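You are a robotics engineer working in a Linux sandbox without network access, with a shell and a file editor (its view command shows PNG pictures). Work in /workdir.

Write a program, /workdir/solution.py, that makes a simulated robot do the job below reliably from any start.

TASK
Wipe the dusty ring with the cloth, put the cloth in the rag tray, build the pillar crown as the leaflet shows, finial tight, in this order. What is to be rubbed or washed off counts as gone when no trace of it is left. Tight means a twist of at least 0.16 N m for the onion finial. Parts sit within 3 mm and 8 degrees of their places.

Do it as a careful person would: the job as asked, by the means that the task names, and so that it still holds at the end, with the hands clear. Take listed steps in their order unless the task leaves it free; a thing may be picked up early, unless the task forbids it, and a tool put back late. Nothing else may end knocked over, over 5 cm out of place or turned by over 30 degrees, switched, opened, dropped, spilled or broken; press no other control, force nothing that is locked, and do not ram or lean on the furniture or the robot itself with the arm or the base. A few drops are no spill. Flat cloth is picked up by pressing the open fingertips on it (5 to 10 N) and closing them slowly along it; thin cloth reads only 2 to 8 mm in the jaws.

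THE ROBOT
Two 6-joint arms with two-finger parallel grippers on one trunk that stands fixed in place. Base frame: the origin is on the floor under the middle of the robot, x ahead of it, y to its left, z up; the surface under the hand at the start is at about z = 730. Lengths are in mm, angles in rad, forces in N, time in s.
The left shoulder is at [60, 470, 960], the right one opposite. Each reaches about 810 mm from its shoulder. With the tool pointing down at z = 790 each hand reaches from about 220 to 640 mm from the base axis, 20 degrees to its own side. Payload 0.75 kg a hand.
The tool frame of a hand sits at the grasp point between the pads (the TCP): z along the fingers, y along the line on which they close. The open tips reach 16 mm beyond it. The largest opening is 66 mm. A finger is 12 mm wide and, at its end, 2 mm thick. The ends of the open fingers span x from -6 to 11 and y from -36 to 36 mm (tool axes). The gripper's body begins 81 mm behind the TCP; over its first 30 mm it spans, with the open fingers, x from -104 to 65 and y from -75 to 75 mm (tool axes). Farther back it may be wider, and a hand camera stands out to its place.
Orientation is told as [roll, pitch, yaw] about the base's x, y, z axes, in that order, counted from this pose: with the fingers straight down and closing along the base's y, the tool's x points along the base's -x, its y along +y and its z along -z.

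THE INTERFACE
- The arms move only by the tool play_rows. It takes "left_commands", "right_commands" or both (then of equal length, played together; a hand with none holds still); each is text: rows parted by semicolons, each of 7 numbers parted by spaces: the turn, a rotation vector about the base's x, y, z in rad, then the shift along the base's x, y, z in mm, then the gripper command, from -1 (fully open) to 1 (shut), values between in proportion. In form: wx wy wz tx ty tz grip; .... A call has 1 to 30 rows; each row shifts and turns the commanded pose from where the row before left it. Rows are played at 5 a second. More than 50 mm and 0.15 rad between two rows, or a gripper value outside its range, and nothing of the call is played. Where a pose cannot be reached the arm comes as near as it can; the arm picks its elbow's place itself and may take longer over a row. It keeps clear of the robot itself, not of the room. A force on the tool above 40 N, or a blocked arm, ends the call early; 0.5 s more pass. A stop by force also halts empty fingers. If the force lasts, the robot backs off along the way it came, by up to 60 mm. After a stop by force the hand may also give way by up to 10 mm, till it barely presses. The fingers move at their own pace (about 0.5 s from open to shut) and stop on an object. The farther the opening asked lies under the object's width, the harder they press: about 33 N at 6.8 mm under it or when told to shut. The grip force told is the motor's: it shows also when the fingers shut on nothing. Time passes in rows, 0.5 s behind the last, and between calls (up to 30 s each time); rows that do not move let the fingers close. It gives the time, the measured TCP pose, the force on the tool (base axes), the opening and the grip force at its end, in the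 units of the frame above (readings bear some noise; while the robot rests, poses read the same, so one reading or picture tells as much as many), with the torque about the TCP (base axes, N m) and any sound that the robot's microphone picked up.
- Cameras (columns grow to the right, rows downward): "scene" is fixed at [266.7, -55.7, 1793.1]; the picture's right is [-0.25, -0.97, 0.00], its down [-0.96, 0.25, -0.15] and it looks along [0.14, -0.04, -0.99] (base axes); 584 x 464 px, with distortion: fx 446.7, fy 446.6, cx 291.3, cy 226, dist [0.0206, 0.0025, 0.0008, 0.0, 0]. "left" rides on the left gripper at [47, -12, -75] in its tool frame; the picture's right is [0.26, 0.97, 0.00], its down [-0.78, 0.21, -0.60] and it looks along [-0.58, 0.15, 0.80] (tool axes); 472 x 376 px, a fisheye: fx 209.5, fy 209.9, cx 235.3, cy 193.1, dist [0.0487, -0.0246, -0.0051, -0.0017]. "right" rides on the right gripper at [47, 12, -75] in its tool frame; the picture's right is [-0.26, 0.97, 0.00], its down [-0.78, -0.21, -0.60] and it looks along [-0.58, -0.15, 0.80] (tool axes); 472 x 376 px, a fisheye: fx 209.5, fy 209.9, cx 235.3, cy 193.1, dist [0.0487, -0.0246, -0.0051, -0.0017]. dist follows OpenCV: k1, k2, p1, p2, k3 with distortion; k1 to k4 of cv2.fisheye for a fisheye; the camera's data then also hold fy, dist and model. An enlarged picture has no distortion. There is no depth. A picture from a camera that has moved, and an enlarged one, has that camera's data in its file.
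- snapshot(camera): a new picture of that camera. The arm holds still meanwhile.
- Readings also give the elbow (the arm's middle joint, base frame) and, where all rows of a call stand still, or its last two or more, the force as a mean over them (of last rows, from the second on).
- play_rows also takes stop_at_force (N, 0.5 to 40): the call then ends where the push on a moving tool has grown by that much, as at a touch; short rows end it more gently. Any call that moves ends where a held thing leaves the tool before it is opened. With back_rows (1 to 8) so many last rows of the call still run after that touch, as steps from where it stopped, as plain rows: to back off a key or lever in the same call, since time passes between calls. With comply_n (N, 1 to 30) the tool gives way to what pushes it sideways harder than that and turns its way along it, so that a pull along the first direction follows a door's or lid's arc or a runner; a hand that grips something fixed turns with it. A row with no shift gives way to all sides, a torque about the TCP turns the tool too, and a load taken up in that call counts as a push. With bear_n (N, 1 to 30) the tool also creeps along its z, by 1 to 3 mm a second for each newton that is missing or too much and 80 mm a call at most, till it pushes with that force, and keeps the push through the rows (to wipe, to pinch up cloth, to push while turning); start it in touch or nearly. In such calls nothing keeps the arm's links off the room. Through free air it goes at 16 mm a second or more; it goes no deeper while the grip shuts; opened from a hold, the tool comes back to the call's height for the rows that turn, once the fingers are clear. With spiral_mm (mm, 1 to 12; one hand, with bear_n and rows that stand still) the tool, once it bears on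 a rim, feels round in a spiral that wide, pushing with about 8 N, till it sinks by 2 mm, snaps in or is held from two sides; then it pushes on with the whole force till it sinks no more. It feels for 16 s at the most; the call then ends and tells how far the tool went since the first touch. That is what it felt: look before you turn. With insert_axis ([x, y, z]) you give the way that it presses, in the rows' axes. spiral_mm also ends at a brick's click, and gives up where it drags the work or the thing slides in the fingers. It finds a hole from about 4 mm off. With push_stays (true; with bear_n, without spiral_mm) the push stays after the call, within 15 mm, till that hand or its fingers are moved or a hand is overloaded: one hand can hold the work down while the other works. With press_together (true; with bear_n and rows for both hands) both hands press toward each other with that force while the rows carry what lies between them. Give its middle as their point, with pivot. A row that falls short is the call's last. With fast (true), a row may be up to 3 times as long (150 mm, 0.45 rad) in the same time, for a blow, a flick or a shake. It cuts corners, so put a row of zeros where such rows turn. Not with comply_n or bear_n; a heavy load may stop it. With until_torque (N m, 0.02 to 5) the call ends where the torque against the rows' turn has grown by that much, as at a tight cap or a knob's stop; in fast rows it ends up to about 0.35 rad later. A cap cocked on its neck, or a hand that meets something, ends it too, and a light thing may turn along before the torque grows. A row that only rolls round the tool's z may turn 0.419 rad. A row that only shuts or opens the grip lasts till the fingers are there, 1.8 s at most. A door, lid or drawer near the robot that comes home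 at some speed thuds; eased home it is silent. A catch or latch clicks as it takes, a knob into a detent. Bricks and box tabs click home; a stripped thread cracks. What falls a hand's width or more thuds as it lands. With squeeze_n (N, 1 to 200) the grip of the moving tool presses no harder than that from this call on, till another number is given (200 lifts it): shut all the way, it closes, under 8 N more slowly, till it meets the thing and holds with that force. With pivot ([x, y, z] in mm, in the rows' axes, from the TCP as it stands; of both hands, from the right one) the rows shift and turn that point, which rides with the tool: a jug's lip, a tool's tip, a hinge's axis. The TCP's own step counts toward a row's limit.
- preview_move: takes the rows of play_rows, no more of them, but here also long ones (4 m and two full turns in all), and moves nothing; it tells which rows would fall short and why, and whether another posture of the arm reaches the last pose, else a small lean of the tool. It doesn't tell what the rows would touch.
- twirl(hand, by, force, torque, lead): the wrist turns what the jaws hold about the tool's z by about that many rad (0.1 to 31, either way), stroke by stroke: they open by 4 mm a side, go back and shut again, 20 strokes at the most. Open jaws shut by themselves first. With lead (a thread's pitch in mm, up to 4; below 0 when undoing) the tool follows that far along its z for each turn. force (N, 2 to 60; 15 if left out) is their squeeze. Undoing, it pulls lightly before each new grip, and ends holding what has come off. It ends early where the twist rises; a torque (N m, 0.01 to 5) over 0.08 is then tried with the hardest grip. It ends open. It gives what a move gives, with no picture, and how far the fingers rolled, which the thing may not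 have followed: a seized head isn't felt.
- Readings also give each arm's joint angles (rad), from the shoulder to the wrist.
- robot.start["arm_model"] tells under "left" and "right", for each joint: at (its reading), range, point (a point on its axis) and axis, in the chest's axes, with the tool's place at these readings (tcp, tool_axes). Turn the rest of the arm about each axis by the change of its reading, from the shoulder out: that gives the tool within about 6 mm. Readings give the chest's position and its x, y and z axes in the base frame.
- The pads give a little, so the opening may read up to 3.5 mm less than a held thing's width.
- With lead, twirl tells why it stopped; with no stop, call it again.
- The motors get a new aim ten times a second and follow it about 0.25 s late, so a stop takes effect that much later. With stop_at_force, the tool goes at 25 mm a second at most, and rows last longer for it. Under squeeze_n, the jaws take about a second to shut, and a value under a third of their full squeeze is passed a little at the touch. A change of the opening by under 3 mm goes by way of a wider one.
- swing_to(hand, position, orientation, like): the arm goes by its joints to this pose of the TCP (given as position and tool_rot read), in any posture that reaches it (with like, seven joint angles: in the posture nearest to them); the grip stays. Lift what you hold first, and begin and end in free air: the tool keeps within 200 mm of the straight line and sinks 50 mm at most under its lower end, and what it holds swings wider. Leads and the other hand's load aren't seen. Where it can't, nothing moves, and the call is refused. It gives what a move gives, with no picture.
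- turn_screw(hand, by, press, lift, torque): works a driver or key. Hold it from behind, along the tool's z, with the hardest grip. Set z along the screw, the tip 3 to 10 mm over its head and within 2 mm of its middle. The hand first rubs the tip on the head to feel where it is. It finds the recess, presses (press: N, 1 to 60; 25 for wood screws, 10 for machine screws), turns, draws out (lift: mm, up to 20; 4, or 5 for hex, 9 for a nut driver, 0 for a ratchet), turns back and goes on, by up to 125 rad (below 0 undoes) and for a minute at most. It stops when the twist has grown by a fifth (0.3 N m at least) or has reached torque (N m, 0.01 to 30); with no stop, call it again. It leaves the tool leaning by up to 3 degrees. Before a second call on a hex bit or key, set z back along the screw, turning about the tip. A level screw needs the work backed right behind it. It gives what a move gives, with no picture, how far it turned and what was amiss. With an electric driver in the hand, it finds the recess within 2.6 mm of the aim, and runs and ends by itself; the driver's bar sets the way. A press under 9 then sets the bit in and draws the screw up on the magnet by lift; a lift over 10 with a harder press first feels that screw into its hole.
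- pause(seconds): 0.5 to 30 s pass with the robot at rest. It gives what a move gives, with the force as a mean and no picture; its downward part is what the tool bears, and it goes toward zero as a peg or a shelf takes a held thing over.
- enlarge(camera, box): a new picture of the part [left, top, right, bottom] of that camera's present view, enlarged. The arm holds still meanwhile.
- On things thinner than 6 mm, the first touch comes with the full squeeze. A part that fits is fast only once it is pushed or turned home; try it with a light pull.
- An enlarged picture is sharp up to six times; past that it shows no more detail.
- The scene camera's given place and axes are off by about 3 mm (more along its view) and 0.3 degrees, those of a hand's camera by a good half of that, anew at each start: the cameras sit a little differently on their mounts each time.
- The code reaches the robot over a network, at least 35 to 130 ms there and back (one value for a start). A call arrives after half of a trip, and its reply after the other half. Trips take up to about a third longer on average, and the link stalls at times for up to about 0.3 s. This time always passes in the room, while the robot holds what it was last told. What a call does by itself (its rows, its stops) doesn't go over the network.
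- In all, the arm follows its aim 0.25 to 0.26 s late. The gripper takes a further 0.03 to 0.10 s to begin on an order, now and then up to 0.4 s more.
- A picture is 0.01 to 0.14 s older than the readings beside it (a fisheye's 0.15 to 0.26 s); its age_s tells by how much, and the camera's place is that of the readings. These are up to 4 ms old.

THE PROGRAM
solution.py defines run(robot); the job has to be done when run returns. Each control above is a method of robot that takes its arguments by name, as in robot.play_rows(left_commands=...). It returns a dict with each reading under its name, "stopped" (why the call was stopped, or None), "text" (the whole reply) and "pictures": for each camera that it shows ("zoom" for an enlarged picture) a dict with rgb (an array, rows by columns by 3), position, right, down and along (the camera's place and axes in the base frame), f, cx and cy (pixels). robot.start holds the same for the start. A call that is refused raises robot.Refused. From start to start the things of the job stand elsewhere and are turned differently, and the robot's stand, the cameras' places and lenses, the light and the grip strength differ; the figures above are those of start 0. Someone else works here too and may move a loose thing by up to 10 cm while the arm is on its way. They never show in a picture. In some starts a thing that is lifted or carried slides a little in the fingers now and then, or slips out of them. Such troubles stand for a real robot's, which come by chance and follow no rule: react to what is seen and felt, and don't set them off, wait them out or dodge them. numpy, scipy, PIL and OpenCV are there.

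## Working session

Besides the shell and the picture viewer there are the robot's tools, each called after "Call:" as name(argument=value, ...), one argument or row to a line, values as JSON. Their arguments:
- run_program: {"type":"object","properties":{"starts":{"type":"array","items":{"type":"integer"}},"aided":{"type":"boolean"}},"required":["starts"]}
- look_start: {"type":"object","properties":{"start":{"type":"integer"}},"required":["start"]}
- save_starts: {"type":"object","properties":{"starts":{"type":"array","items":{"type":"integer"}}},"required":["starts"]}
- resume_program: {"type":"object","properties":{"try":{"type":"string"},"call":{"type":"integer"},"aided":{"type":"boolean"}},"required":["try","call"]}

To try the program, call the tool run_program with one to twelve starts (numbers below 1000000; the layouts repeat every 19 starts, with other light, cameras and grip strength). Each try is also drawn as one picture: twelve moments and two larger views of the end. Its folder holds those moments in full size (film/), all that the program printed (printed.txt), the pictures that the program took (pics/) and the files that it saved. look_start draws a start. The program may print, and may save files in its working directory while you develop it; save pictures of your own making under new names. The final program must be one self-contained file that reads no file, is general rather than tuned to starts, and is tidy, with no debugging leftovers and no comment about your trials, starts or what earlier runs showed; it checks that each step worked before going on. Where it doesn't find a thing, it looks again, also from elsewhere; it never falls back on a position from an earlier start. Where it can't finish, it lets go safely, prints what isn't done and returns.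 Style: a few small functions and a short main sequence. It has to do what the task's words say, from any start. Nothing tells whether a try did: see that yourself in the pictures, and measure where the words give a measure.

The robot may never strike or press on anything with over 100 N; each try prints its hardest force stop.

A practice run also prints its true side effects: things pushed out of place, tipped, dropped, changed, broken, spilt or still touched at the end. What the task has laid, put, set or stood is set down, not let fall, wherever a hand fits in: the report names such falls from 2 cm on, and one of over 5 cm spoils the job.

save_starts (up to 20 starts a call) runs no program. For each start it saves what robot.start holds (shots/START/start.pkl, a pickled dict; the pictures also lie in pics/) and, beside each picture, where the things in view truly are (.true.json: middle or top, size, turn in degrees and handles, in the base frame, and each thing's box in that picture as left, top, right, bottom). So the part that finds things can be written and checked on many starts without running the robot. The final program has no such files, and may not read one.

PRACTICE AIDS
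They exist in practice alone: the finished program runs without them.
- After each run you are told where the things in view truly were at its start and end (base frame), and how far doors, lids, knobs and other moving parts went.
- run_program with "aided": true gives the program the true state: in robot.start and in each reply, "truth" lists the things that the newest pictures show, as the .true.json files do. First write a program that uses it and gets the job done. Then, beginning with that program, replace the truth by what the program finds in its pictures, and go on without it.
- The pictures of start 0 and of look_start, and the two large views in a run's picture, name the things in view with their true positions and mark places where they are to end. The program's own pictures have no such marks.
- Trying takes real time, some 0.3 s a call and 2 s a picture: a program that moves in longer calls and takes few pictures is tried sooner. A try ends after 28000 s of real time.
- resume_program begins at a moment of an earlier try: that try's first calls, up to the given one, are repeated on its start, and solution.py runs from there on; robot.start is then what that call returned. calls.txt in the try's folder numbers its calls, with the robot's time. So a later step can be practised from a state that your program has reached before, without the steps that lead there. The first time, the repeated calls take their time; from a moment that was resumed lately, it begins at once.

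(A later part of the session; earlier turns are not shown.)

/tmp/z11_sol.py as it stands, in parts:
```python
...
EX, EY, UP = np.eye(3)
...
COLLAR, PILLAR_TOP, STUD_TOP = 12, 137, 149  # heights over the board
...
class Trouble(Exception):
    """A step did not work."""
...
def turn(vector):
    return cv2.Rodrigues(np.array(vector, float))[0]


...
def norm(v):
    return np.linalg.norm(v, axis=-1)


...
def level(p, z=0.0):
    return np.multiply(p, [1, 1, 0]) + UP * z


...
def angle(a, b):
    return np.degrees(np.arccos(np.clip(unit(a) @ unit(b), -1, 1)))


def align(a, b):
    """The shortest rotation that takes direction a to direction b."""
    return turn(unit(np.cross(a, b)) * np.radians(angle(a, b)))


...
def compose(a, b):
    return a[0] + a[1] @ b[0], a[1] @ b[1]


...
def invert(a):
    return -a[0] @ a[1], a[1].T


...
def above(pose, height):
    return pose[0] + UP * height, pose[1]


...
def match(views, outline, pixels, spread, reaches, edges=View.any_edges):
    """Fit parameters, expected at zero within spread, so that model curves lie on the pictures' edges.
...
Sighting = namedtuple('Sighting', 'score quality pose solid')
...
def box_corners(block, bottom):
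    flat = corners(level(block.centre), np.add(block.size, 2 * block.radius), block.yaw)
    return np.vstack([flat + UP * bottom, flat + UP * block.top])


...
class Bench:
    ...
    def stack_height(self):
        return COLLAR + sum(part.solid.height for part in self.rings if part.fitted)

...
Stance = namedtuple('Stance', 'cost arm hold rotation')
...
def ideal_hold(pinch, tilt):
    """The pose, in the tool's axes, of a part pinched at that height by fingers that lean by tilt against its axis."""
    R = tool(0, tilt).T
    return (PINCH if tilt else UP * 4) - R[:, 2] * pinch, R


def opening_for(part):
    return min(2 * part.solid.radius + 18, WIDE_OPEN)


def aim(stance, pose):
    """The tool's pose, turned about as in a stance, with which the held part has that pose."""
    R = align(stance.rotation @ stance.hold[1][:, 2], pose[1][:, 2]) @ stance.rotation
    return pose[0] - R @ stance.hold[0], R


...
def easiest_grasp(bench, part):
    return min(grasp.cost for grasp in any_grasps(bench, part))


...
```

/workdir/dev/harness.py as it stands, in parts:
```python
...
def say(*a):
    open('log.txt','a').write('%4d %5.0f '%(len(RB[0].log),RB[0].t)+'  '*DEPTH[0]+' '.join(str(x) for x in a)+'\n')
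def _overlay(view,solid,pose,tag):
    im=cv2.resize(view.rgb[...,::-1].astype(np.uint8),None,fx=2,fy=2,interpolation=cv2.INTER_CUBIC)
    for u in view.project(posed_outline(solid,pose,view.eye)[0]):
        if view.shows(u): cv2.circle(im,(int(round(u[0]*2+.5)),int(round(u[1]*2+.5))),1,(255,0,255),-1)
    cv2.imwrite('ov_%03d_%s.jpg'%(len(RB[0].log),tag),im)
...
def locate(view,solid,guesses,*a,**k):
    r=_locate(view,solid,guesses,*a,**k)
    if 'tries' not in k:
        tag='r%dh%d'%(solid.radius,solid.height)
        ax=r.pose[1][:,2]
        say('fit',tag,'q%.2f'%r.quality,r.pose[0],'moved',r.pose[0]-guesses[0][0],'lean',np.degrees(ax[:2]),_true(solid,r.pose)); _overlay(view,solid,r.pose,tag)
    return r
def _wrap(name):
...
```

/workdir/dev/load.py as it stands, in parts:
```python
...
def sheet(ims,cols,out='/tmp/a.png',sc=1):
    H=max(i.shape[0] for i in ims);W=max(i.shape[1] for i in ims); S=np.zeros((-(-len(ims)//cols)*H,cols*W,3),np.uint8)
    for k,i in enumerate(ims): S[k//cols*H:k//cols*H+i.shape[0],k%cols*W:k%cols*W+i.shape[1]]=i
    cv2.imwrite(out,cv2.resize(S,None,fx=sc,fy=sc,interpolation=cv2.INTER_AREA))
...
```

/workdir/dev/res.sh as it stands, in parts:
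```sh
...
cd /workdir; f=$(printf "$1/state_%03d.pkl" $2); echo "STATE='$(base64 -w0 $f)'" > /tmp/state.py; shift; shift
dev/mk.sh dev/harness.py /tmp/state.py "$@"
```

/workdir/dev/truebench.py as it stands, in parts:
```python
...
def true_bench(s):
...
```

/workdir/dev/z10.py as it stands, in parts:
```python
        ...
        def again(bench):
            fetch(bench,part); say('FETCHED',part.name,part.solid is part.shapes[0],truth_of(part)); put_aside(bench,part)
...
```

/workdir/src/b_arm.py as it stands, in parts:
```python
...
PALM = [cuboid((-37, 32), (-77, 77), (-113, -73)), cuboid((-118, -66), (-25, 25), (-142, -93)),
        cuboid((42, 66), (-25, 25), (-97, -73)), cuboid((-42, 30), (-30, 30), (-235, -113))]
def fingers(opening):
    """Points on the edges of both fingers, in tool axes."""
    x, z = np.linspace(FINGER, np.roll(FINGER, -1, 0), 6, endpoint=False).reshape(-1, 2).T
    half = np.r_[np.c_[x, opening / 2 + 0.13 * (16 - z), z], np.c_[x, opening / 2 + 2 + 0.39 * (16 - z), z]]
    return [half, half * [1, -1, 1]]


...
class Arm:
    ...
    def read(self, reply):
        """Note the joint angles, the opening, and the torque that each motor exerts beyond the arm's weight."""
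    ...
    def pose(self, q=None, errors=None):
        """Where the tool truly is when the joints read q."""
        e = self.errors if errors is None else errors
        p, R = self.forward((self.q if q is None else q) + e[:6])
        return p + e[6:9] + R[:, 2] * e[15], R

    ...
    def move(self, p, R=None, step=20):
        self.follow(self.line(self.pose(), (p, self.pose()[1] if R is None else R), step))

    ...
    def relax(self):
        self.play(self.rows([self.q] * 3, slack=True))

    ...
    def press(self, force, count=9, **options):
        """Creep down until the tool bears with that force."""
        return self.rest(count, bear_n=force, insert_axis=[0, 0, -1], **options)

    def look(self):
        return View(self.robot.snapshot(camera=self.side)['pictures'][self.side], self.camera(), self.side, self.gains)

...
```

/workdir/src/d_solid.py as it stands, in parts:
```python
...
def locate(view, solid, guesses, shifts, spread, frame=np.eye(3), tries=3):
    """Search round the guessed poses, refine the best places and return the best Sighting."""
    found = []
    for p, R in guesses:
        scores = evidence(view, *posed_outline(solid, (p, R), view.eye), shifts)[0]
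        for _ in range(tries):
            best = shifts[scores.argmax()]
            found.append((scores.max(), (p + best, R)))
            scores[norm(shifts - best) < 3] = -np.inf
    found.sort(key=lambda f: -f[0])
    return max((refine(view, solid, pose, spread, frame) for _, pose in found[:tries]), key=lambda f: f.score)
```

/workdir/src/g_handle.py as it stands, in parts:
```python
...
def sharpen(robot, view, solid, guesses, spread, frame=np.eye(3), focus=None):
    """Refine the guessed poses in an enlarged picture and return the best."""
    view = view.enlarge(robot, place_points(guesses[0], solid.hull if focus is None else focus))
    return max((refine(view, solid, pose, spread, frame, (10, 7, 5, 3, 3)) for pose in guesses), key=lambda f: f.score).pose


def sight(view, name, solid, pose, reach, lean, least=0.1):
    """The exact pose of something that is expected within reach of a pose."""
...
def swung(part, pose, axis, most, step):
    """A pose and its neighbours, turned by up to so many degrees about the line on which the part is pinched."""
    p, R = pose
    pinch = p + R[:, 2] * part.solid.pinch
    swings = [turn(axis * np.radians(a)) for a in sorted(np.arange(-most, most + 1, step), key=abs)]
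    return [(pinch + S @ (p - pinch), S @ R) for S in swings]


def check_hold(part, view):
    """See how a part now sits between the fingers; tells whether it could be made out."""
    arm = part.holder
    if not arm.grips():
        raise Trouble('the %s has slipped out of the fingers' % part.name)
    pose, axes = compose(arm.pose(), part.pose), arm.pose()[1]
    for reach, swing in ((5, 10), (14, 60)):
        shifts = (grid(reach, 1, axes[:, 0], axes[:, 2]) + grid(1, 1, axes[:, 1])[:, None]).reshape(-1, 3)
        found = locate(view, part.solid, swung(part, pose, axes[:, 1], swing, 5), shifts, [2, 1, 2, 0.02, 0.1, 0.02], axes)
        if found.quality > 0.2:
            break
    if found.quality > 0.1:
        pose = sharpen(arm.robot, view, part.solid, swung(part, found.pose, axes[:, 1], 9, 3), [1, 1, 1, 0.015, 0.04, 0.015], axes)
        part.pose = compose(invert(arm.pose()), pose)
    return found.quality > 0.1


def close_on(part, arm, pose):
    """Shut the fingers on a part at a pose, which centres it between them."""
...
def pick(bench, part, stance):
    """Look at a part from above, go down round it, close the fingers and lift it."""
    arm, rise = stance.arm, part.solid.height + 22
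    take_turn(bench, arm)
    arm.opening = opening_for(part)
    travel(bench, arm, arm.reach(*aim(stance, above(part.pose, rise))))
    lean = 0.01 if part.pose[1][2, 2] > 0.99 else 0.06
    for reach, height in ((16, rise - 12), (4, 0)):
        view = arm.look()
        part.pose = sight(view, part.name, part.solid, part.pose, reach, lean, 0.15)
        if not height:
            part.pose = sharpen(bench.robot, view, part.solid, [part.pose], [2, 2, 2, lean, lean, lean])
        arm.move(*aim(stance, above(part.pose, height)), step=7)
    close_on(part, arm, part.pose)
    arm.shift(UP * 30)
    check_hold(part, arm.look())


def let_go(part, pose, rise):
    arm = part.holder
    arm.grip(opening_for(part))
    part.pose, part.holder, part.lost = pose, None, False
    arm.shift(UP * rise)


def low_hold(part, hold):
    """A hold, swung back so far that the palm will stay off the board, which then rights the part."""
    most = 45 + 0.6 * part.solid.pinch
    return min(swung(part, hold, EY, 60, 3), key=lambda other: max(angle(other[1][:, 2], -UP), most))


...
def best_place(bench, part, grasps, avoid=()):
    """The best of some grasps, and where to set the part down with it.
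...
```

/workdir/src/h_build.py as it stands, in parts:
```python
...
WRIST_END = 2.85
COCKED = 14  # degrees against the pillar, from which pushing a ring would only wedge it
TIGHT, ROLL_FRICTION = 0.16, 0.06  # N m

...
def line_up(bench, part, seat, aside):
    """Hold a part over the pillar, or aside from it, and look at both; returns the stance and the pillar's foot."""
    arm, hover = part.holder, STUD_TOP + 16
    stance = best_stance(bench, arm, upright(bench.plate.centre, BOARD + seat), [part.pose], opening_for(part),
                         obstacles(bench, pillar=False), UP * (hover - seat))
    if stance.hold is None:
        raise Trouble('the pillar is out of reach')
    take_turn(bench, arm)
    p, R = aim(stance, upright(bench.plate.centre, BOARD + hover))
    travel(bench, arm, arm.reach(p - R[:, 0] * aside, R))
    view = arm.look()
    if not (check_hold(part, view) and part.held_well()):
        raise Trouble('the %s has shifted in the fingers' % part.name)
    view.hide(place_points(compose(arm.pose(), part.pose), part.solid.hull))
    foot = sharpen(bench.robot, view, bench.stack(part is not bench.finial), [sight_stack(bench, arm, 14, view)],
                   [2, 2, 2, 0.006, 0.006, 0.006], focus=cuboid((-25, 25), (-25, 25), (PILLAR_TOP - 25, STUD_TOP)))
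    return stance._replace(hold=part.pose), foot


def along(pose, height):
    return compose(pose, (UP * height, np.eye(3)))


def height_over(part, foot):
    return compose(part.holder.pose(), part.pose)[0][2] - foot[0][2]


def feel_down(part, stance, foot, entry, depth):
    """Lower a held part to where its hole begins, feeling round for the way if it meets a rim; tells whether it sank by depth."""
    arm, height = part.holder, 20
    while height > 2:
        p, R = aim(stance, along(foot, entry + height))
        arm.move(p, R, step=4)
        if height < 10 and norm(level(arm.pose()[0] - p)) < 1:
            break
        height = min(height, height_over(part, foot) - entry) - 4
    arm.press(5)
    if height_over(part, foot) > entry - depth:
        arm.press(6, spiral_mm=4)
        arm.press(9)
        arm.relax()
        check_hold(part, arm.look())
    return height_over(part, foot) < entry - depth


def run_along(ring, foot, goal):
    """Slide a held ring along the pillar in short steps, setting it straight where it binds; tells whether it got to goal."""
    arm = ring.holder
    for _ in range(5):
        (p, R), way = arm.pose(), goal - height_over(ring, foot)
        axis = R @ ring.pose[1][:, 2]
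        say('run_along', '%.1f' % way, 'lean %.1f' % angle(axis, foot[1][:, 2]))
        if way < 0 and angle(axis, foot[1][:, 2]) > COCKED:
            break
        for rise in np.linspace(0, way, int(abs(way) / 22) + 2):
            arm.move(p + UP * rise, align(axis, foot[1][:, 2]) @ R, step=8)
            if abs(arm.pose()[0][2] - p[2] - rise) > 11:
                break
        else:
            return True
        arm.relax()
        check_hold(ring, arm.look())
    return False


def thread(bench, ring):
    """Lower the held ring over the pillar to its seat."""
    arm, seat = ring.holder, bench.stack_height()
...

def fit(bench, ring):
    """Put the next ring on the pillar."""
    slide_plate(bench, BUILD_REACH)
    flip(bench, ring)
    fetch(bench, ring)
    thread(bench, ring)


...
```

```bash
cd /workdir && awk '$1>=351 && $1<=372' runs/050_start44/log.txt | cut -c1-175 | tail -30; echo; awk '$1>=246 && $1<=252' runs/050_start44/log.txt | cut -c1-175; echo; awk '$1>=80 && $1<=87' runs/050_start402/log.txt | cut -c1-175
```

```text
 351   713 move l [580.2  47.6 917.4] err [-1.7 -1.  -0.9] calls 1 E [-0.2 -4.9 -0.7  0.1 -0.4  0.1] w 52.1
 352   715 move l [580.2  47.6 933. ] err [ 0.4  1.4 -2. ] calls 1 E [-0.5 -4.6 -2.   0.1 -0.2  0.1] w 52.1
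 352   715 RESULT globe 9 90 [-0.  -3.1 -0. ] felt False h 130 down False 0 up True 3 w 52.1
 352   715 set_down globe [526.4 331.4   0. ]
 355   731   fit r28h44 q0.11 [525.4 342.1 776.1] moved [0.3 3.3 1.1] lean [ -4.5 -24.3] vs true [-6.3  5.8  0.9] tilt 45
 355   731   fit r28h44 q0.31 [527.2 347.8 780.3] moved [2.  9.  5.4] lean [ -9.2 -39.3] vs true [-6.3  5.7  1. ] tilt 45
 356   731    zoom q0.37 [527.5 348.1 780.5] moved [0.3 0.3 0.2] lean [ -9.5 -39.1] vs true [-6.2  6.1  1.2] tilt 45
 357   738   move l [527.2 337.6 796.6] err [ 1.8  1.8 -4.4] calls 1 E [-0.   1.6 -2.1 -0.1  0.4  0.1] w 52.1
 358   740   press 9.649247226837268 {} went [  0.9  -1.8 -15. ] E [ 0.7  3.7 -1.   0.2 -0.1 -0.1] w 52.4 []
 360   744   move l [529.3 338.2 839.2] err [2.9 0.4 4.2] calls 1 E [-0.2 -3.7  0.5 -0.1  0.4 -0. ] w 66.0
 360   744 pick globe cost 1.6 left tilt 45 az 70
 363   754   fit r28h44 q0.22 [530.  343.2 742.4] moved [ 3.5 11.7  0.4] lean [ 0.2 -0.1] vs true [-4.  19.1 -4.6] tilt 48
 364   757   move l [528.5 338.8 828. ] err [-1.9 -2.  -2. ] calls 1 E [-0.5  2.1  1.8 -0.1 -0.4 -0. ] w 66.0
 365   757   fit r28h44 q0.18 [529.8 342.7 743.8] moved [-0.2 -0.4  1.3] lean [ 0.2 -0.1] vs true [-4.2 18.7 -3.2] tilt 48
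 366   757    zoom q-0.05 [529.7 342.3 744.7] moved [-0.  -0.4  0.9] lean [0.2 0.3] vs true [-4.2 18.4 -2.3] tilt 48
 367   760   move l [528.3 338.2 776.2] err [-0.9  0.3 -2.6] calls 1 E [-0.7  2.3 -1.5 -0.1 -0.4 -0. ] w 66.0
 369   764   move l [528.1 338.4 803.2] err [1.7 0.2 3. ] calls 1 E [-0.1 -4.4  0.9  0.1  0.4 -0. ] w 49.9
 370   764   fit r28h44 q0.11 [532.5 348.2 782.7] moved [0.9 5.5 5.4] lean [-2.  -7.6] vs true [-2.3 20.3  2.5] tilt 48
 370   764   fit r28h44 q0.31 [532.2 348.3 790.1] moved [ 0.6  5.7 12.8] lean [-14.9 -43.6] vs true [-7.5  6.6  1.1] tilt 48
 371   764    zoom q0.37 [530.5 346.9 788.2] moved [-1.7 -1.5 -1.9] lean [-10.7 -40.7] vs true [-7.6  6.3  1.1] tilt 48
 371   764 FAILED the pillar is out of reach
 371   764 take_stock

 246   481 move l [573.2  50.6 900.7] err [-1.1 -0.5 -0.2] calls 1 E [-0.5 -4.1  0.8 -0.1 -0.4 -0.1] w 52.4
 247   483 move l [573.2  50.6 917.8] err [-1.3 -0.8  2.6] calls 1 E [ 0.2 -4.5 -2.6  0.1  0.4  0.1] w 52.4
 248   484 move l [573.2  50.6 935. ] err [-0.1 -0.1  1.2] calls 1 E [ 0.  -4.6 -2.8  0.1  0.4  0. ] w 52.4
 248   484 RESULT globe 9 90 [-1.5 -2.3 -0. ] felt True h 127 down False 0 up True 3 w 52.4
 250   486 fit r28h44 q0.37 [568.9  55.8 902.6] moved [-5.9  0.8  0.6] lean [14.8 -3. ] vs true [-6.4  6.6  1.8] tilt 15
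 251   486  zoom q0.40 [568.5  56.2 902.8] moved [-0.4  0.4  0.2] lean [14.6 -3.3] vs true [-6.9  6.9  2. ] tilt 15
 251   486 FAILED the globe has shifted in the fingers
 251   486 take_stock

  80   218 fit r18h16 q0.14 [510.9  28.1 809.6] moved [ 2.2 -0.2 -1.1] lean [ 3.6 -0.3] vs true [-2.6  1.1 -0.4] tilt 4
  80   218 fit r18h16 q0.23 [515.6  28.6 803.1] moved [ 6.9  0.3 -7.6] lean [16.1 -1.7] vs true [ 3.8  1.3 -7.2] tilt 4
  81   218  zoom q0.14 [516.7  28.3 802.6] moved [ 1.1 -0.3 -0.5] lean [13.7 -0.8] vs true [ 4.6  1.2 -7.7] tilt 4
  81   218 run_along -15.4 lean 14.1
  81   218 run_along 101.6 lean 14.1
  82   225 move l [504.4  28.5 830.5] err [-0.9 -0.9  0. ] calls 1 E [-0.2  2.7  0.9 -0.3  0.5 -0.1] w 34.6
  83   226 move l [504.4  28.5 850.8] err [-1.6 -0.2 -8.7] calls 1 E [ 0.1 -7.3 -1.7  0.   0.4  0.1] w 34.6
  84   228 move l [504.4  28.5 871.1] err [-1.8  0.5 -9.2] calls 1 E [-0.6 -6.8 -3.5  0.   0.5  0.1] w 34.6
  85   231 move l [504.4  28.5 891.4] err [-1.9  0.5 -6.4] calls 1 E [-0.5 -6.7 -2.6  0.1  0.4  0.1] w 34.6
  86   233 move l [504.4  28.5 911.8] err [ 0.9  2.1 -3.1] calls 1 E [ 0.  -4.8 -2.4  0.1  0.4  0.1] w 34.6
  87   234 move l [504.4  28.5 932.1] err [ 1.  1. -2.] calls 1 E [ 0.5 -4.8 -2.3  0.   0.4 -0. ] w 34.6
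  87   234 RESULT first band 5 90 [-1.3 -0.5 -0. ] felt True h 59 down False 0 up True 6 w 34.6
```

```bash
cd /workdir && cat > /tmp/h2.py <<'E'
import re,glob,numpy as np,collections
rows=[]
for f in sorted(glob.glob('runs/050_*/log.txt')+glob.glob('runs/049_*/log.txt')):
    L=open(f).read().split('\n')
    for i,l in enumerate(L):
        if ' zoom q' in l and i+1<len(L) and ('run_along' in L[i+1] or 'BOUND' in L[i+1]) and 'vs true' in l:
            m=re.search(r'q([\d.-]+) \[(.*?)\].*lean \[(.*?)\] vs true \[(.*?)\] tilt (\S+)',l); m0=re.search(r'fit (\S+) q([\d.-]+)',L[i-1]); two='fit r' in L[i-2] and L[i-2].split()[0]==L[i-1].split()[0]
            if m[5]=='None': continue
            rows.append((m0[1],float(m0[2]),two,float(m[1]),float(m[2].split()[2]),np.linalg.norm(np.array(m[3].split(),float)),float(m[5]),np.array(m[4].split(),float)))
for r in sorted(rows,key=lambda r:(r[0],r[3])): print(r[0],'q %.2f'%r[1],'2nd' if r[2] else '   ','zq %.2f z %.0f lean %.0f true %.0f'%r[3:7],'err %.0f'%np.linalg.norm(r[7]))
print()
Q=collections.defaultdict(list)
for f in sorted(glob.glob('runs/04[4-9]_*/log.txt')+glob.glob('runs/050_*/log.txt')):
    L=open(f).read().split('\n')
    for i,l in enumerate(L):
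        if re.match(r' *\d+ +\d+ +pick (?!_)',l):
            z=[x for x in L[i+1:i+8] if ' zoom q' in x]
            if z and not any('TROUBLE' in x for x in L[i+1:i+5]): Q[re.search(r'pick (.*?) cost',l)[1]].append(float(re.search(r'q([\d.-]+)',z[0])[1]))
for k,v in Q.items(): print(k,len(v),np.sort(v)[:8],np.median(v))
E
python /tmp/h2.py
```

```text
r18h16 q 0.21     zq 0.02 z 802 lean 2 true 1 err 26
r18h16 q 0.21     zq 0.03 z 801 lean 3 true 1 err 23
r18h16 q 0.16 2nd zq 0.06 z 882 lean 15 true 33 err 19
r18h16 q 0.23 2nd zq 0.07 z 806 lean 0 true 0 err 37
r18h16 q 0.22 2nd zq 0.12 z 824 lean 28 true 3 err 26
r18h16 q 0.20 2nd zq 0.13 z 800 lean 9 true 5 err 5
r18h16 q 0.23 2nd zq 0.14 z 803 lean 14 true 4 err 9
r18h16 q 0.17 2nd zq 0.17 z 859 lean 10 true 8 err 10
r18h16 q 0.27     zq 0.17 z 793 lean 1 true 7 err 11
r18h16 q 0.27 2nd zq 0.17 z 878 lean 19 true 32 err 19
r18h16 q 0.29 2nd zq 0.18 z 875 lean 19 true 27 err 13
r18h16 q 0.28     zq 0.19 z 823 lean 0 true 7 err 8
r18h16 q 0.28     zq 0.20 z 792 lean 2 true 6 err 9
r18h16 q 0.23     zq 0.20 z 761 lean 12 true 4 err 9
r18h16 q 0.20     zq 0.21 z 804 lean 13 true 6 err 2
r18h16 q 0.21     zq 0.21 z 860 lean 12 true 7 err 10
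r18h16 q 0.29     zq 0.21 z 852 lean 1 true 7 err 9
r18h16 q 0.29     zq 0.22 z 814 lean 4 true 7 err 8
r18h16 q 0.22     zq 0.26 z 856 lean 8 true 5 err 6
r18h16 q 0.25     zq 0.27 z 794 lean 11 true 7 err 6
r18h16 q 0.27     zq 0.27 z 775 lean 1 true 5 err 8
r18h16 q 0.28     zq 0.30 z 774 lean 6 true 4 err 11
r18h16 q 0.26     zq 0.31 z 852 lean 7 true 6 err 2
r18h16 q 0.30     zq 0.31 z 803 lean 2 true 5 err 8
r18h16 q 0.26 2nd zq 0.38 z 875 lean 31 true 33 err 5
r18h16 q 0.28 2nd zq 0.38 z 877 lean 29 true 30 err 7
r18h16 q 0.26     zq 0.39 z 798 lean 9 true 7 err 9
r18h16 q 0.25     zq 0.39 z 868 lean 12 true 9 err 4
r18h16 q 0.23     zq 0.39 z 862 lean 7 true 7 err 10
r18h16 q 0.27     zq 0.40 z 868 lean 10 true 12 err 9
r18h16 q 0.33 2nd zq 0.41 z 872 lean 30 true 32 err 4
r18h16 q 0.25     zq 0.44 z 867 lean 9 true 9 err 7
r18h16 q 0.25     zq 0.44 z 874 lean 15 true 16 err 6
r18h16 q 0.28     zq 0.45 z 867 lean 12 true 11 err 7
r18h16 q 0.22 2nd zq 0.45 z 879 lean 22 true 22 err 5
r18h16 q 0.23 2nd zq 0.45 z 878 lean 19 true 18 err 5
r18h16 q 0.23     zq 0.46 z 868 lean 13 true 13 err 4
r18h16 q 0.23     zq 0.46 z 865 lean 8 true 9 err 11
r18h16 q 0.25     zq 0.47 z 862 lean 7 true 7 err 9
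r18h16 q 0.37     zq 0.48 z 870 lean 14 true 14 err 9
r28h44 q 0.25     zq 0.20 z 804 lean 1 true 0 err 2
r28h44 q 0.26     zq 0.22 z 808 lean 0 true 0 err 2
r28h44 q 0.24     zq 0.23 z 804 lean 1 true 1 err 2
r28h44 q 0.26     zq 0.27 z 866 lean 10 true 11 err 2
r28h44 q 0.25     zq 0.28 z 844 lean 2 true 2 err 11
r28h44 q 0.19 2nd zq 0.29 z 775 lean 1 true 2 err 11
r28h44 q 0.28     zq 0.31 z 783 lean 1 true 2 err 7
r28h44 q 0.21 2nd zq 0.32 z 871 lean 23 true 23 err 2
r28h44 q 0.15 2nd zq 0.32 z 781 lean 2 true 3 err 6
r28h44 q 0.23     zq 0.35 z 861 lean 6 true 6 err 4
r28h44 q 0.30     zq 0.35 z 870 lean 10 true 11 err 6
r28h44 q 0.25     zq 0.35 z 866 lean 10 true 10 err 11
r28h44 q 0.28     zq 0.36 z 868 lean 14 true 14 err 6
r28h44 q 0.28     zq 0.36 z 873 lean 17 true 17 err 6
r28h44 q 0.27 2nd zq 0.37 z 872 lean 22 true 23 err 6
r28h44 q 0.26     zq 0.37 z 865 lean 9 true 9 err 6
r28h44 q 0.35     zq 0.37 z 869 lean 15 true 15 err 7
r28h44 q 0.30 2nd zq 0.38 z 871 lean 19 true 20 err 2
r28h44 q 0.27 2nd zq 0.38 z 770 lean 2 true 2 err 7
r28h44 q 0.29     zq 0.38 z 865 lean 8 true 8 err 8
r28h44 q 0.30 2nd zq 0.38 z 875 lean 29 true 31 err 5
r28h44 q 0.30     zq 0.38 z 871 lean 17 true 17 err 11
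r28h44 q 0.30     zq 0.38 z 867 lean 10 true 10 err 11
r28h44 q 0.32     zq 0.39 z 865 lean 7 true 7 err 5
r28h44 q 0.36     zq 0.40 z 871 lean 15 true 16 err 10
r28h44 q 0.29     zq 0.41 z 866 lean 8 true 8 err 7
r28h44 q 0.35 2nd zq 0.45 z 874 lean 31 true 33 err 10
r30h24 q 0.20 2nd zq 0.07 z 757 lean 8 true 3 err 11
r30h24 q 0.17 2nd zq 0.11 z 856 lean 30 true 17 err 13
r30h24 q 0.21     zq 0.12 z 754 lean 3 true 1 err 7

globe 62 [-0.05  0.25  0.27  0.3   0.32  0.33  0.33  0.34] 0.395
first band 108 [0.03 0.21 0.33 0.44 0.45 0.45 0.47 0.47] 0.52
finial 75 [0.23 0.24 0.33 0.34 0.37 0.38 0.39 0.4 ] 0.45
dusty ring 71 [-0.02  0.01  0.05  0.1   0.28  0.28  0.28  0.29] 0.35
bright ring 65 [0.16 0.28 0.28 0.3  0.33 0.33 0.33 0.33] 0.37
second band 13 [0.49 0.51 0.51 0.52 0.53 0.53 0.53 0.54] 0.53
```

```bash
cd /workdir && cat > /tmp/h3.py <<'E'
import re,glob,numpy as np,collections
for f in sorted(glob.glob('runs/04[4-9]_*/log.txt')+glob.glob('runs/050_*/log.txt')):
    L=open(f).read().split('\n')
    for i,l in enumerate(L):
        if re.match(r' *\d+ +\d+ +pick (?!_)',l):
            z=[x for x in L[i+1:i+8] if ' zoom q' in x]
            if z and not any('TROUBLE' in x for x in L[i+1:i+5]) and float(re.search(r'q([\d.-]+)',z[0])[1])<.22:
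                print(f); print('\n'.join(x[:140] for x in L[i:i+10] if 'move l' not in x and 'move r' not in x))
E
python /tmp/h3.py
```

```text
runs/044_start17/log.txt
 364   825 pick bright ring cost 1.8 left tilt 35 az -120
 366   830   fit r24h24 q0.28 [337.4  37.4 742.7] moved [-1.2 -3.4  0.7] lean [-0.4 -0.1] vs true [ 2.3 -1.7  0.7] tilt 0
 368   832   fit r24h24 q0.21 [337.8  37.5 743.3] moved [0.4 0.2 0.6] lean [-0.5 -0.2] vs true [ 2.7 -1.5  1.3] tilt 0
 369   832    zoom q0.16 [338.1  37.9 744. ] moved [0.3 0.4 0.7] lean [-0.3 -0.3] vs true [ 3.  -1.1  2. ] tilt 0
 373   838   fit r24h24 q0.41 [341.2  36.6 777.4] moved [2.2 1.1 1. ] lean [-1.1 -1.2] vs true [3.  0.4 2.4] tilt 0
 374   838    zoom q0.32 [341.2  36.4 777.7] moved [-0.  -0.3  0.3] lean [-0.1 -0.2] vs true [3.1 0.3 2.7] tilt 0
 376   843 DROP bright ring h 80 tilt 5 [339.6  37.4 849.9]
runs/045_start0/log.txt
 361   765   pick dusty ring cost 0.0 right tilt 5 az 30
 364   781     fit r30h24 q0.31 [ 417.7 -178.8  741.3] moved [-3.2 -5.6 -0.7] lean [-0. -0.] vs true [15.7  2.2 -4.7] tilt 0
 366   784     fit r30h24 q0.27 [ 417.9 -178.2  741.7] moved [0.2 0.6 0.4] lean [-0.2 -0. ] vs true [15.9  2.8 -4.3] tilt 0
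 367   784      zoom q0.10 [ 419.8 -178.   738.7] moved [ 1.9  0.2 -3. ] lean [-2. -0.] vs true [17.4  3.  -7.3] tilt 0
 371   790     fit r30h24 q0.15 [ 419.1 -181.3  770.3] moved [-2.8 -3.1 -2.8] lean [-5.5 -2.6] vs true [12.9  1.2 -9.8] tilt 0
 371   790     fit r30h24 q0.24 [ 425.1 -177.8  774.1] moved [3.2 0.4 1. ] lean [-33.4 -17.8] vs true [13.1  1.5 -8.9] tilt 0
 372   790      zoom q0.06 [ 425.3 -177.9  772.6] moved [ 0.2 -0.2 -1.5] lean [-33.4 -15.9] vs true [ 13.3   1.7 -10.2] tilt 0
runs/045_start0/log.txt
 379   812 pick dusty ring cost 1.8 left tilt 41 az -110
 382   826   fit r30h24 q0.20 [368.2 -52.6 738.3] moved [ -5.7 -14.5  -3.7] lean [0.2 0.6] vs true [  6.3 -15.5  -3.7] tilt 0
 384   829   fit r30h24 q0.18 [368.5 -50.6 739.9] moved [0.3 2.  1.6] lean [0.1 1.2] vs true [  6.5 -13.4  -2.1] tilt 0
 385   829    zoom q0.01 [368.4 -50.8 740.3] moved [-0.1 -0.1  0.3] lean [0.7 1.5] vs true [  6.5 -13.5  -1.8] tilt 0
 387   833   TROUBLE the fingers did not close on the dusty ring
 387   833 RETRY the fingers did not close on the dusty ring
 387   833 take_stock
runs/045_start12/log.txt
 399   853 pick dusty ring cost 3.3 left tilt 41 az -70
 403   871   fit r30h24 q0.24 [561.1 126.3 740.8] moved [  5.4 -16.   -1.2] lean [0.  0.2] vs true [ 26.1 -26.7 -15.2] tilt 4
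 405   874   fit r30h24 q0.16 [557.  126.5 741.7] moved [-4.1  0.2  0.8] lean [-0.1  0.5] vs true [ 21.9 -26.4 -14.3] tilt 4
 406   874    zoom q-0.02 [556.7 127.2 742.3] moved [-0.3  0.7  0.6] lean [0.3 0.9] vs true [ 21.7 -25.6 -13.7] tilt 4
 410   880   fit r30h24 q-0.03 [556.5 131.  776.9] moved [-0.8  2.   3.8] lean [ 6.9 -9. ] vs true [ 18.  -25.9 -10.3] tilt 5
 410   880   fit r30h24 q0.05 [561.  122.6 781.9] moved [ 3.6 -6.3  8.8] lean [ 10.7 -20.2] vs true [ 23.3 -36.6  -6.1] tilt 5
 410   880 FETCHED dusty ring True [([540.0, 155.0, 799.0], 5)]
runs/045_start5/log.txt
 351   736   pick dusty ring cost 2.5 right tilt 36 az -115
 353   753     fit r30h24 q0.23 [518.3 -56.7 756.4] moved [ 9.6  0.8 -4.5] lean [-41.1 -25.7] vs true [ 4.7  4.9 -4.2] tilt 141
 355   755     fit r30h24 q0.23 [520.8 -58.5 753.5] moved [ 2.5 -1.8 -2.9] lean [-42.3 -23.3] vs true [ 6.9  3.6 -7. ] tilt 141
 356   755      zoom q0.05 [521.4 -58.5 752.4] moved [ 0.7 -0.  -1.1] lean [-42.5 -23.2] vs true [ 7.5  3.6 -8.2] tilt 141
 358   760     TROUBLE the fingers did not close on the dusty ring
 358   760   TROUBLE the fingers did not close on the dusty ring
 358   760 RETRY the fingers did not close on the dusty ring
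 358   760 take_stock
runs/049_start427/log.txt
 103   277 pick first band cost 4.8 left tilt 41 az -40
 105   284   fit r18h16 q0.43 [647.  217.3 744. ] moved [ 0.9 -0.2  2. ] lean [-0.1  0.1] vs true [4.9 0.3 2. ] tilt 0
 107   286   fit r18h16 q0.44 [649.6 216.4 742.7] moved [ 2.6 -0.9 -1.4] lean [0.3 0.3] vs true [ 7.6 -0.5  0.7] tilt 0
 108   286    zoom q0.21 [647.5 217.7 744. ] moved [-2.1  1.2  1.4] lean [1.2 1.1] vs true [5.6 0.8 2. ] tilt 0
 112   292   fit r18h16 q0.40 [651.2 218.9 778.8] moved [-0.1  0.5  0.4] lean [0.3 0.7] vs true [4.2 0.  2.8] tilt 0
 113   292    zoom q0.51 [650.9 219.5 779.2] moved [-0.3  0.6  0.4] lean [-0.1  0.3] vs true [3.8 0.5 3.2] tilt 0
 115   298 fit r18h16 q0.41 [528.2  66.4 900.3] moved [ 0.6 -0.2 -0.6] lean [ 0.2 -0.4] vs true [5.2 0.3 2.3] tilt 0
runs/049_start427/log.txt
 184   420 pick first band cost 1.8 left tilt 45 az 40
 186   428   fit r18h16 q0.19 [397.6 121.4 739.5] moved [12.5 15.2 -2.5] lean [-0.   0.1] vs true [-136.4   75.4 -131.5] tilt 32
 188   430   fit r18h16 q0.24 [398.8 126.  739.1] moved [ 1.3  4.6 -0.5] lean [-0.3 -0. ] vs true [-135.2   79.9 -131.9] tilt 32
 189   430    zoom q0.03 [398.  125.1 740. ] moved [-0.9 -0.8  0.9] lean [-0.5 -0.4] vs true [-136.1   79.1 -131. ] tilt 32
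 192   436   STOP stopped in row 4 (left hand): the held thing left the tool; the commanded pose is now the measured one
 193   436   TROUBLE stopped in row 4 (left hand): the held thing left the tool; the commanded pose is now the measured one
 193   436 take_stock
runs/050_start44/log.txt
 360   744 pick globe cost 1.6 left tilt 45 az 70
 363   754   fit r28h44 q0.22 [530.  343.2 742.4] moved [ 3.5 11.7  0.4] lean [ 0.2 -0.1] vs true [-4.  19.1 -4.6] tilt 48
 365   757   fit r28h44 q0.18 [529.8 342.7 743.8] moved [-0.2 -0.4  1.3] lean [ 0.2 -0.1] vs true [-4.2 18.7 -3.2] tilt 48
 366   757    zoom q-0.05 [529.7 342.3 744.7] moved [-0.  -0.4  0.9] lean [0.2 0.3] vs true [-4.2 18.4 -2.3] tilt 48
 370   764   fit r28h44 q0.11 [532.5 348.2 782.7] moved [0.9 5.5 5.4] lean [-2.  -7.6] vs true [-2.3 20.3  2.5] tilt 48
 370   764   fit r28h44 q0.31 [532.2 348.3 790.1] moved [ 0.6  5.7 12.8] lean [-14.9 -43.6] vs true [-7.5  6.6  1.1] tilt 48
 371   764    zoom q0.37 [530.5 346.9 788.2] moved [-1.7 -1.5 -1.9] lean [-10.7 -40.7] vs true [-7.6  6.3  1.1] tilt 48
```

```bash
cd /workdir && grep -n "sharpen(" src/*.py && python - <<'E'
p='src/h_build.py'; s=open(p).read()
a=s.index('def feel_down'); b=s.index('def fit(bench')
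s=s[:a]+'''def feel_down(part, stance, foot, entry, depth):
    """Lower a held part by depth past where its hole begins, feeling round for the way if it meets a rim; tells whether it did."""
    arm, height = part.holder, 20
    while height > 2:
        p, R = aim(stance, along(foot, entry + height))
        arm.move(p, R, step=4)
        if height < 10 and norm(level(arm.pose()[0] - p)) < 1:
            break
        height = min(height, height_over(part, foot) - entry) - 4
    arm.press(5)
    met = height_over(part, foot) > entry - depth
    if met:
        arm.press(6, spiral_mm=4)
        arm.press(9)
    return met


def caught(ring, foot):
    """Stop pushing a ring that resists; tells whether it hangs or is cocked on the pillar's top, where a push would wedge it."""
    arm, entry = ring.holder, PILLAR_TOP - ring.solid.bore
    arm.relax()
    if height_over(ring, foot) > entry - 20:
        check_hold(ring, arm.look())
    say('caught?', '%.1f' % (height_over(ring, foot) - entry), '%.1f' % angle(arm.pose()[1] @ ring.pose[1][:, 2], foot[1][:, 2]))
    return height_over(ring, foot) > entry - 6 or angle(arm.pose()[1] @ ring.pose[1][:, 2], foot[1][:, 2]) > 14


def run_along(ring, foot, goal):
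    """Slide a held ring along the pillar in short steps, rocking it free where it binds; tells whether it got to goal."""
    arm = ring.holder
    for rock in np.radians([0, 0, 3, -3, 6, -6]):
        (p, R), way = arm.pose(), goal - height_over(ring, foot)
        R = align(R @ ring.pose[1][:, 2], foot[1][:, 2]) @ R @ turn(EY * rock)
        for rise in np.linspace(0, way, int(abs(way) / 22) + 2):
            arm.move(p + UP * rise, R, step=8)
            if abs(arm.pose()[0][2] - p[2] - rise) > 11:
                break
        else:
            return True
        if caught(ring, foot) and way < 0:
            break
    return False


def thread(bench, ring):
    """Lower the held ring over the pillar to its seat, or take it off again."""
    arm, seat = ring.holder, bench.stack_height()
    stance, foot = line_up(bench, ring, seat, 0)
    stuck = feel_down(ring, stance, foot, PILLAR_TOP - ring.solid.bore, 9) and caught(ring, foot)
    if not stuck and (height_over(ring, foot) < seat + 12 or run_along(ring, foot, seat + 8)):
        arm.press(7)
        say('seat', height_over(ring, foot) - seat)
        ring.fitted = abs(height_over(ring, foot) - seat) < 8
    if not ring.fitted:
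        run_along(ring, foot, STUD_TOP + 12)
        raise Trouble('the %s does not find its seat' % ring.name)
    let_go(ring, None, ring.solid.height + 20)


'''+s[b:]
s=s.replace("COCKED = 14  # degrees against the pillar, from which pushing a ring would only wedge it\n","")
s=s.replace("(PILLAR_TOP - 25, STUD_TOP)))\n","(PILLAR_TOP - 25, STUD_TOP))).pose\n")
open(p,'w').write(s)
p='src/g_handle.py'; s=open(p).read()
s=s.replace('''and return the best."""''','''and return the best Sighting."""''')
s=s.replace("for pose in guesses), key=lambda f: f.score).pose","for pose in guesses), key=lambda f: f.score)")
s=s.replace('''        pose = sharpen(arm.robot, view, part.solid, swung(part, found.pose, axes[:, 1], 9, 3), [1, 1, 1, 0.015, 0.04, 0.015], axes)
        part.pose = compose(invert(arm.pose()), pose)
''','''        sharp = sharpen(arm.robot, view, part.solid, swung(part, found.pose, axes[:, 1], 9, 3), [1, 1, 1, 0.015, 0.04, 0.015], axes)
        part.pose = compose(invert(arm.pose()), sharp.pose)
''')
s=s.replace('''    for reach, height in ((16, rise - 12), (4, 0)):
        view = arm.look()
        part.pose = sight(view, part.name, part.solid, part.pose, reach, lean, 0.15)
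        if not height:
            part.pose = sharpen(bench.robot, view, part.solid, [part.pose], [2, 2, 2, lean, lean, lean])
        arm.move(*aim(stance, above(part.pose, height)), step=7)
    close_on(part, arm, part.pose)
''','''    part.pose = sight(arm.look(), part.name, part.solid, part.pose, 16, lean, 0.15)
    arm.move(*aim(stance, above(part.pose, rise - 12)), step=7)
    view = arm.look()
    part.pose = sight(view, part.name, part.solid, part.pose, 4, lean, 0.15)
    found = sharpen(bench.robot, view, part.solid, [part.pose], [2, 2, 2, lean, lean, lean])
    if found.quality < 0.12:
        part.lost = True
        raise Trouble('the %s does not lie as it seemed to' % part.name)
    arm.move(*aim(stance, found.pose), step=7)
    close_on(part, arm, found.pose)
''')
s=s.replace('''    """A hold, swung back so far that the palm will stay off the board, which then rights the part."""
    most = 45 + 0.6 * part.solid.pinch
    return min(swung(part, hold, EY, 60, 3), key=lambda other: max(angle(other[1][:, 2], -UP), most))
''','''    """A hold, swung back and drawn out so far that palm and fingertips will stay off the board, which then rights the part."""
    most = 45 + 0.6 * part.solid.pinch
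    p, R = min(swung(part, hold, EY, 60, 3), key=lambda other: max(angle(other[1][:, 2], -UP), most))
    lowest = ((np.vstack(fingers(opening_for(part)) + PALM) - p) @ R[:, 2]).min()
    return p + R[:, 2] * min(lowest - 1, 0), R
''')
open(p,'w').write(s)
p='dev/harness.py'; s=open(p).read()
s=s.replace("_overlay(view,solid,r.pose,tag)\n    return r.pose","_overlay(view,solid,r.pose,tag)\n    return r")
open(p,'w').write(s)
E
cat > /tmp/h4.py <<'E'
exec(open('/workdir/dev/truebench.py').read().split("if __name__")[0])
for s in (12,9):
  b=true_bench(s)
  for part in (b.rings[1],b.rings[2],b.rings[0],b.finial):
    out=[]
    for tilt,d in ((45,(0,0,0)),(50,(0,0,0)),(78,(0,0,0)),(78,(0,0,-8)),(75,(8,2,-6)),(5,(0,0,-20)),(45,(-5,0,-8))):
        p,R=ideal_hold(part.solid.pinch,tilt); hold=(p+d,R); old=part.pose; part.pose,part.holder=hold,b.left
        h=low_hold(part,hold); sw=min(swung(part,hold,EY,60,3),key=lambda o:max(angle(o[1][:,2],-UP),45+.6*part.solid.pinch))
        try: best_place(b,part,[Stance(0,b.left,hold,None)]); r='ok'
        except Trouble: r='NO'
        out.append('%s %.0f'%(r,norm(h[0]-sw[0]))); part.pose,part.holder=old,None
    print(s,part.name,out)
E
time python /tmp/h4.py
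```

```text
src/g_handle.py:5:def sharpen(robot, view, solid, guesses, spread, frame=np.eye(3), focus=None):
src/g_handle.py:40:        pose = sharpen(arm.robot, view, part.solid, swung(part, found.pose, axes[:, 1], 9, 3), [1, 1, 1, 0.015, 0.04, 0.015], axes)
src/g_handle.py:65:            part.pose = sharpen(bench.robot, view, part.solid, [part.pose], [2, 2, 2, lean, lean, lean])
src/h_build.py:101:    foot = sharpen(bench.robot, view, bench.stack(part is not bench.finial), [sight_stack(bench, arm, 14, view)],
12 first band ['ok 0', 'ok 0', 'ok 0', 'ok 4', 'ok 0', 'ok 17', 'ok 8']
12 globe ['ok 0', 'ok 0', 'ok 0', 'ok 0', 'ok 0', 'ok 5', 'ok 0']
12 dusty ring ['ok 0', 'ok 0', 'ok 0', 'ok 4', 'ok 0', 'ok 17', 'ok 8']
12 finial ['ok 0', 'ok 0', 'ok 0', 'ok 0', 'ok 0', 'ok 0', 'ok 0']
9 first band ['ok 0', 'ok 0', 'ok 0', 'ok 4', 'ok 0', 'ok 17', 'ok 8']
9 globe ['ok 0', 'ok 0', 'ok 0', 'ok 0', 'ok 0', 'ok 5', 'ok 0']
9 dusty ring ['ok 0', 'ok 0', 'ok 0', 'ok 4', 'ok 0', 'ok 17', 'ok 8']
9 finial ['ok 0', 'ok 0', 'ok 0', 'ok 0', 'ok 0', 'ok 0', 'ok 0']
real	3m9.173s
user	2m56.498s
sys	0m0.224s
```

```bash
cd /workdir && python - <<'E'
p='src/h_build.py'; s=open(p).read()
s=s.replace('''"""Lower a held part by depth past where its hole begins, feeling round for the way if it meets a rim; tells whether it did."""''','''"""Lower a held part by depth past where its hole begins; tells whether it met a rim and had to feel round for the way."""''')
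open(p,'w').write(s)
E
cat > /tmp/h5.py <<'E'
exec(open('/workdir/dev/truebench.py').read().split("if __name__")[0])
ims=[]
for s in map(int,sys.argv[1:]):
    b=true_bench(s); im=np.full((480,620,3),255,np.uint8)
    px=lambda p:(int(round((480-p[1])*.65)),int(round((760-p[0])*.75*.65/.75)))
    for blk,c in ((b.board,(0,160,0)),(b.tray,(0,180,220)),(b.plate,(90,90,90)),(b.cloth,(200,200,200))):
        cv2.polylines(im,[np.array([px(p) for p in box_corners(blk,0)[:4]])],True,c,2)
    cv2.circle(im,px(b.plate.centre),8,(90,90,90),-1)
    for p in b.parts:
        cv2.circle(im,px(p.pose[0]),int(p.solid.radius*.65),(200,0,0),1); cv2.putText(im,p.name[:2]+p.name[-4:-3],px(p.pose[0]+[0,12,0]),0,.4,(0,0,200))
        cv2.putText(im,'%.0f'%min(easiest_grasp(b,p),99),px(p.pose[0]+[-16,8,0]),0,.4,(0,0,0))
    for a in b.arms: cv2.circle(im,px(a.shoulder),6,(0,0,0),-1)
    cv2.putText(im,str(s),(500,20),0,.6,(0,0,0)); ims.append(im[:400])
sheet(ims,3,sc=.9)
E
python /tmp/h5.py 1009 1013 1023 1050 1054 1062 1068; for s in 1009 1013 1023 1050 1054 1062 1068; do echo == $s; grep -v "move \|fit r\|zoom\|press\|take_stock\|survey" /tmp/mock$s/log.txt | grep -B5 -m1 TROUBLE | cut -c1-110; done
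```

```text
== 1009
== 1013
== 1023
== 1050
== 1054
== 1062
== 1068
 208   380     seat 0.0
 210   383 crown finial
 210   383   slide_plate 525
 210   383   start_finial finial
 210   383     pick finial cost 0.0 left tilt 0 az -40
 220   395     TROUBLE the left hand cannot reach [574. 211. 942.]
```

View /tmp/a.png

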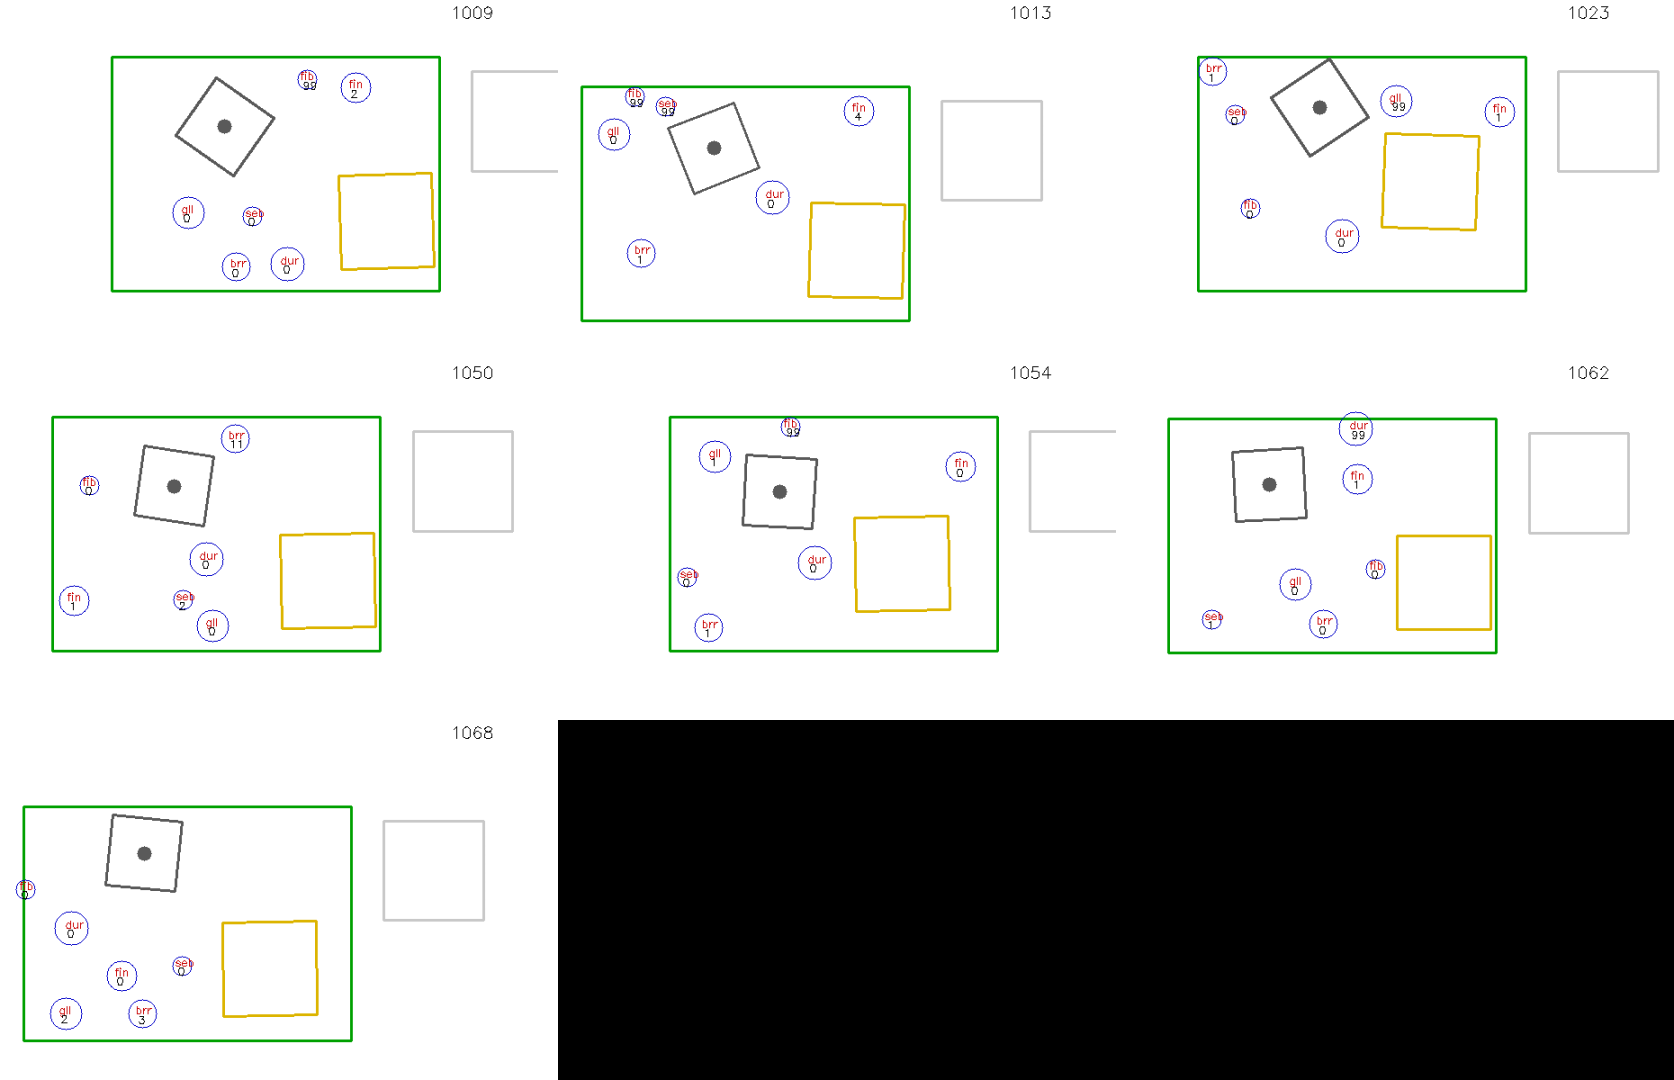

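```bash
for s in 1009 1013 1023 1050 1054 1062; do echo == $s; grep -v "move [lr] \|fit r\|zoom\|press\|take_stock\|survey" /tmp/mock$s/log.txt | grep -B3 -m1 TROUBLE | cut -c1-110; done
```

```text
== 1009
  69   160   slide_plate 665
  69   160   flip first band
  69   160   relay first band
  69   160     TROUBLE no way to move the first band
== 1013
  69   158   slide_plate 665
  69   158   flip first band
  69   158   relay first band
  69   158     TROUBLE no way to move the first band
== 1023
  92   194   slide_plate 665
  92   194   flip globe
  92   194   relay globe
  92   194     TROUBLE no way to move the globe
== 1050
 142   276   flip bright ring
 142   276     present bright ring 30
 142   276       relay bright ring
 142   276         TROUBLE no way to move the bright ring
== 1054
  68   156   slide_plate 665
  68   156   flip first band
  68   156   relay first band
  68   156     TROUBLE no way to move the first band
== 1062
   5    20   flip dusty ring
   5    20   present dusty ring
   5    20     relay dusty ring
   5    20       TROUBLE no way to move the dusty ring
```

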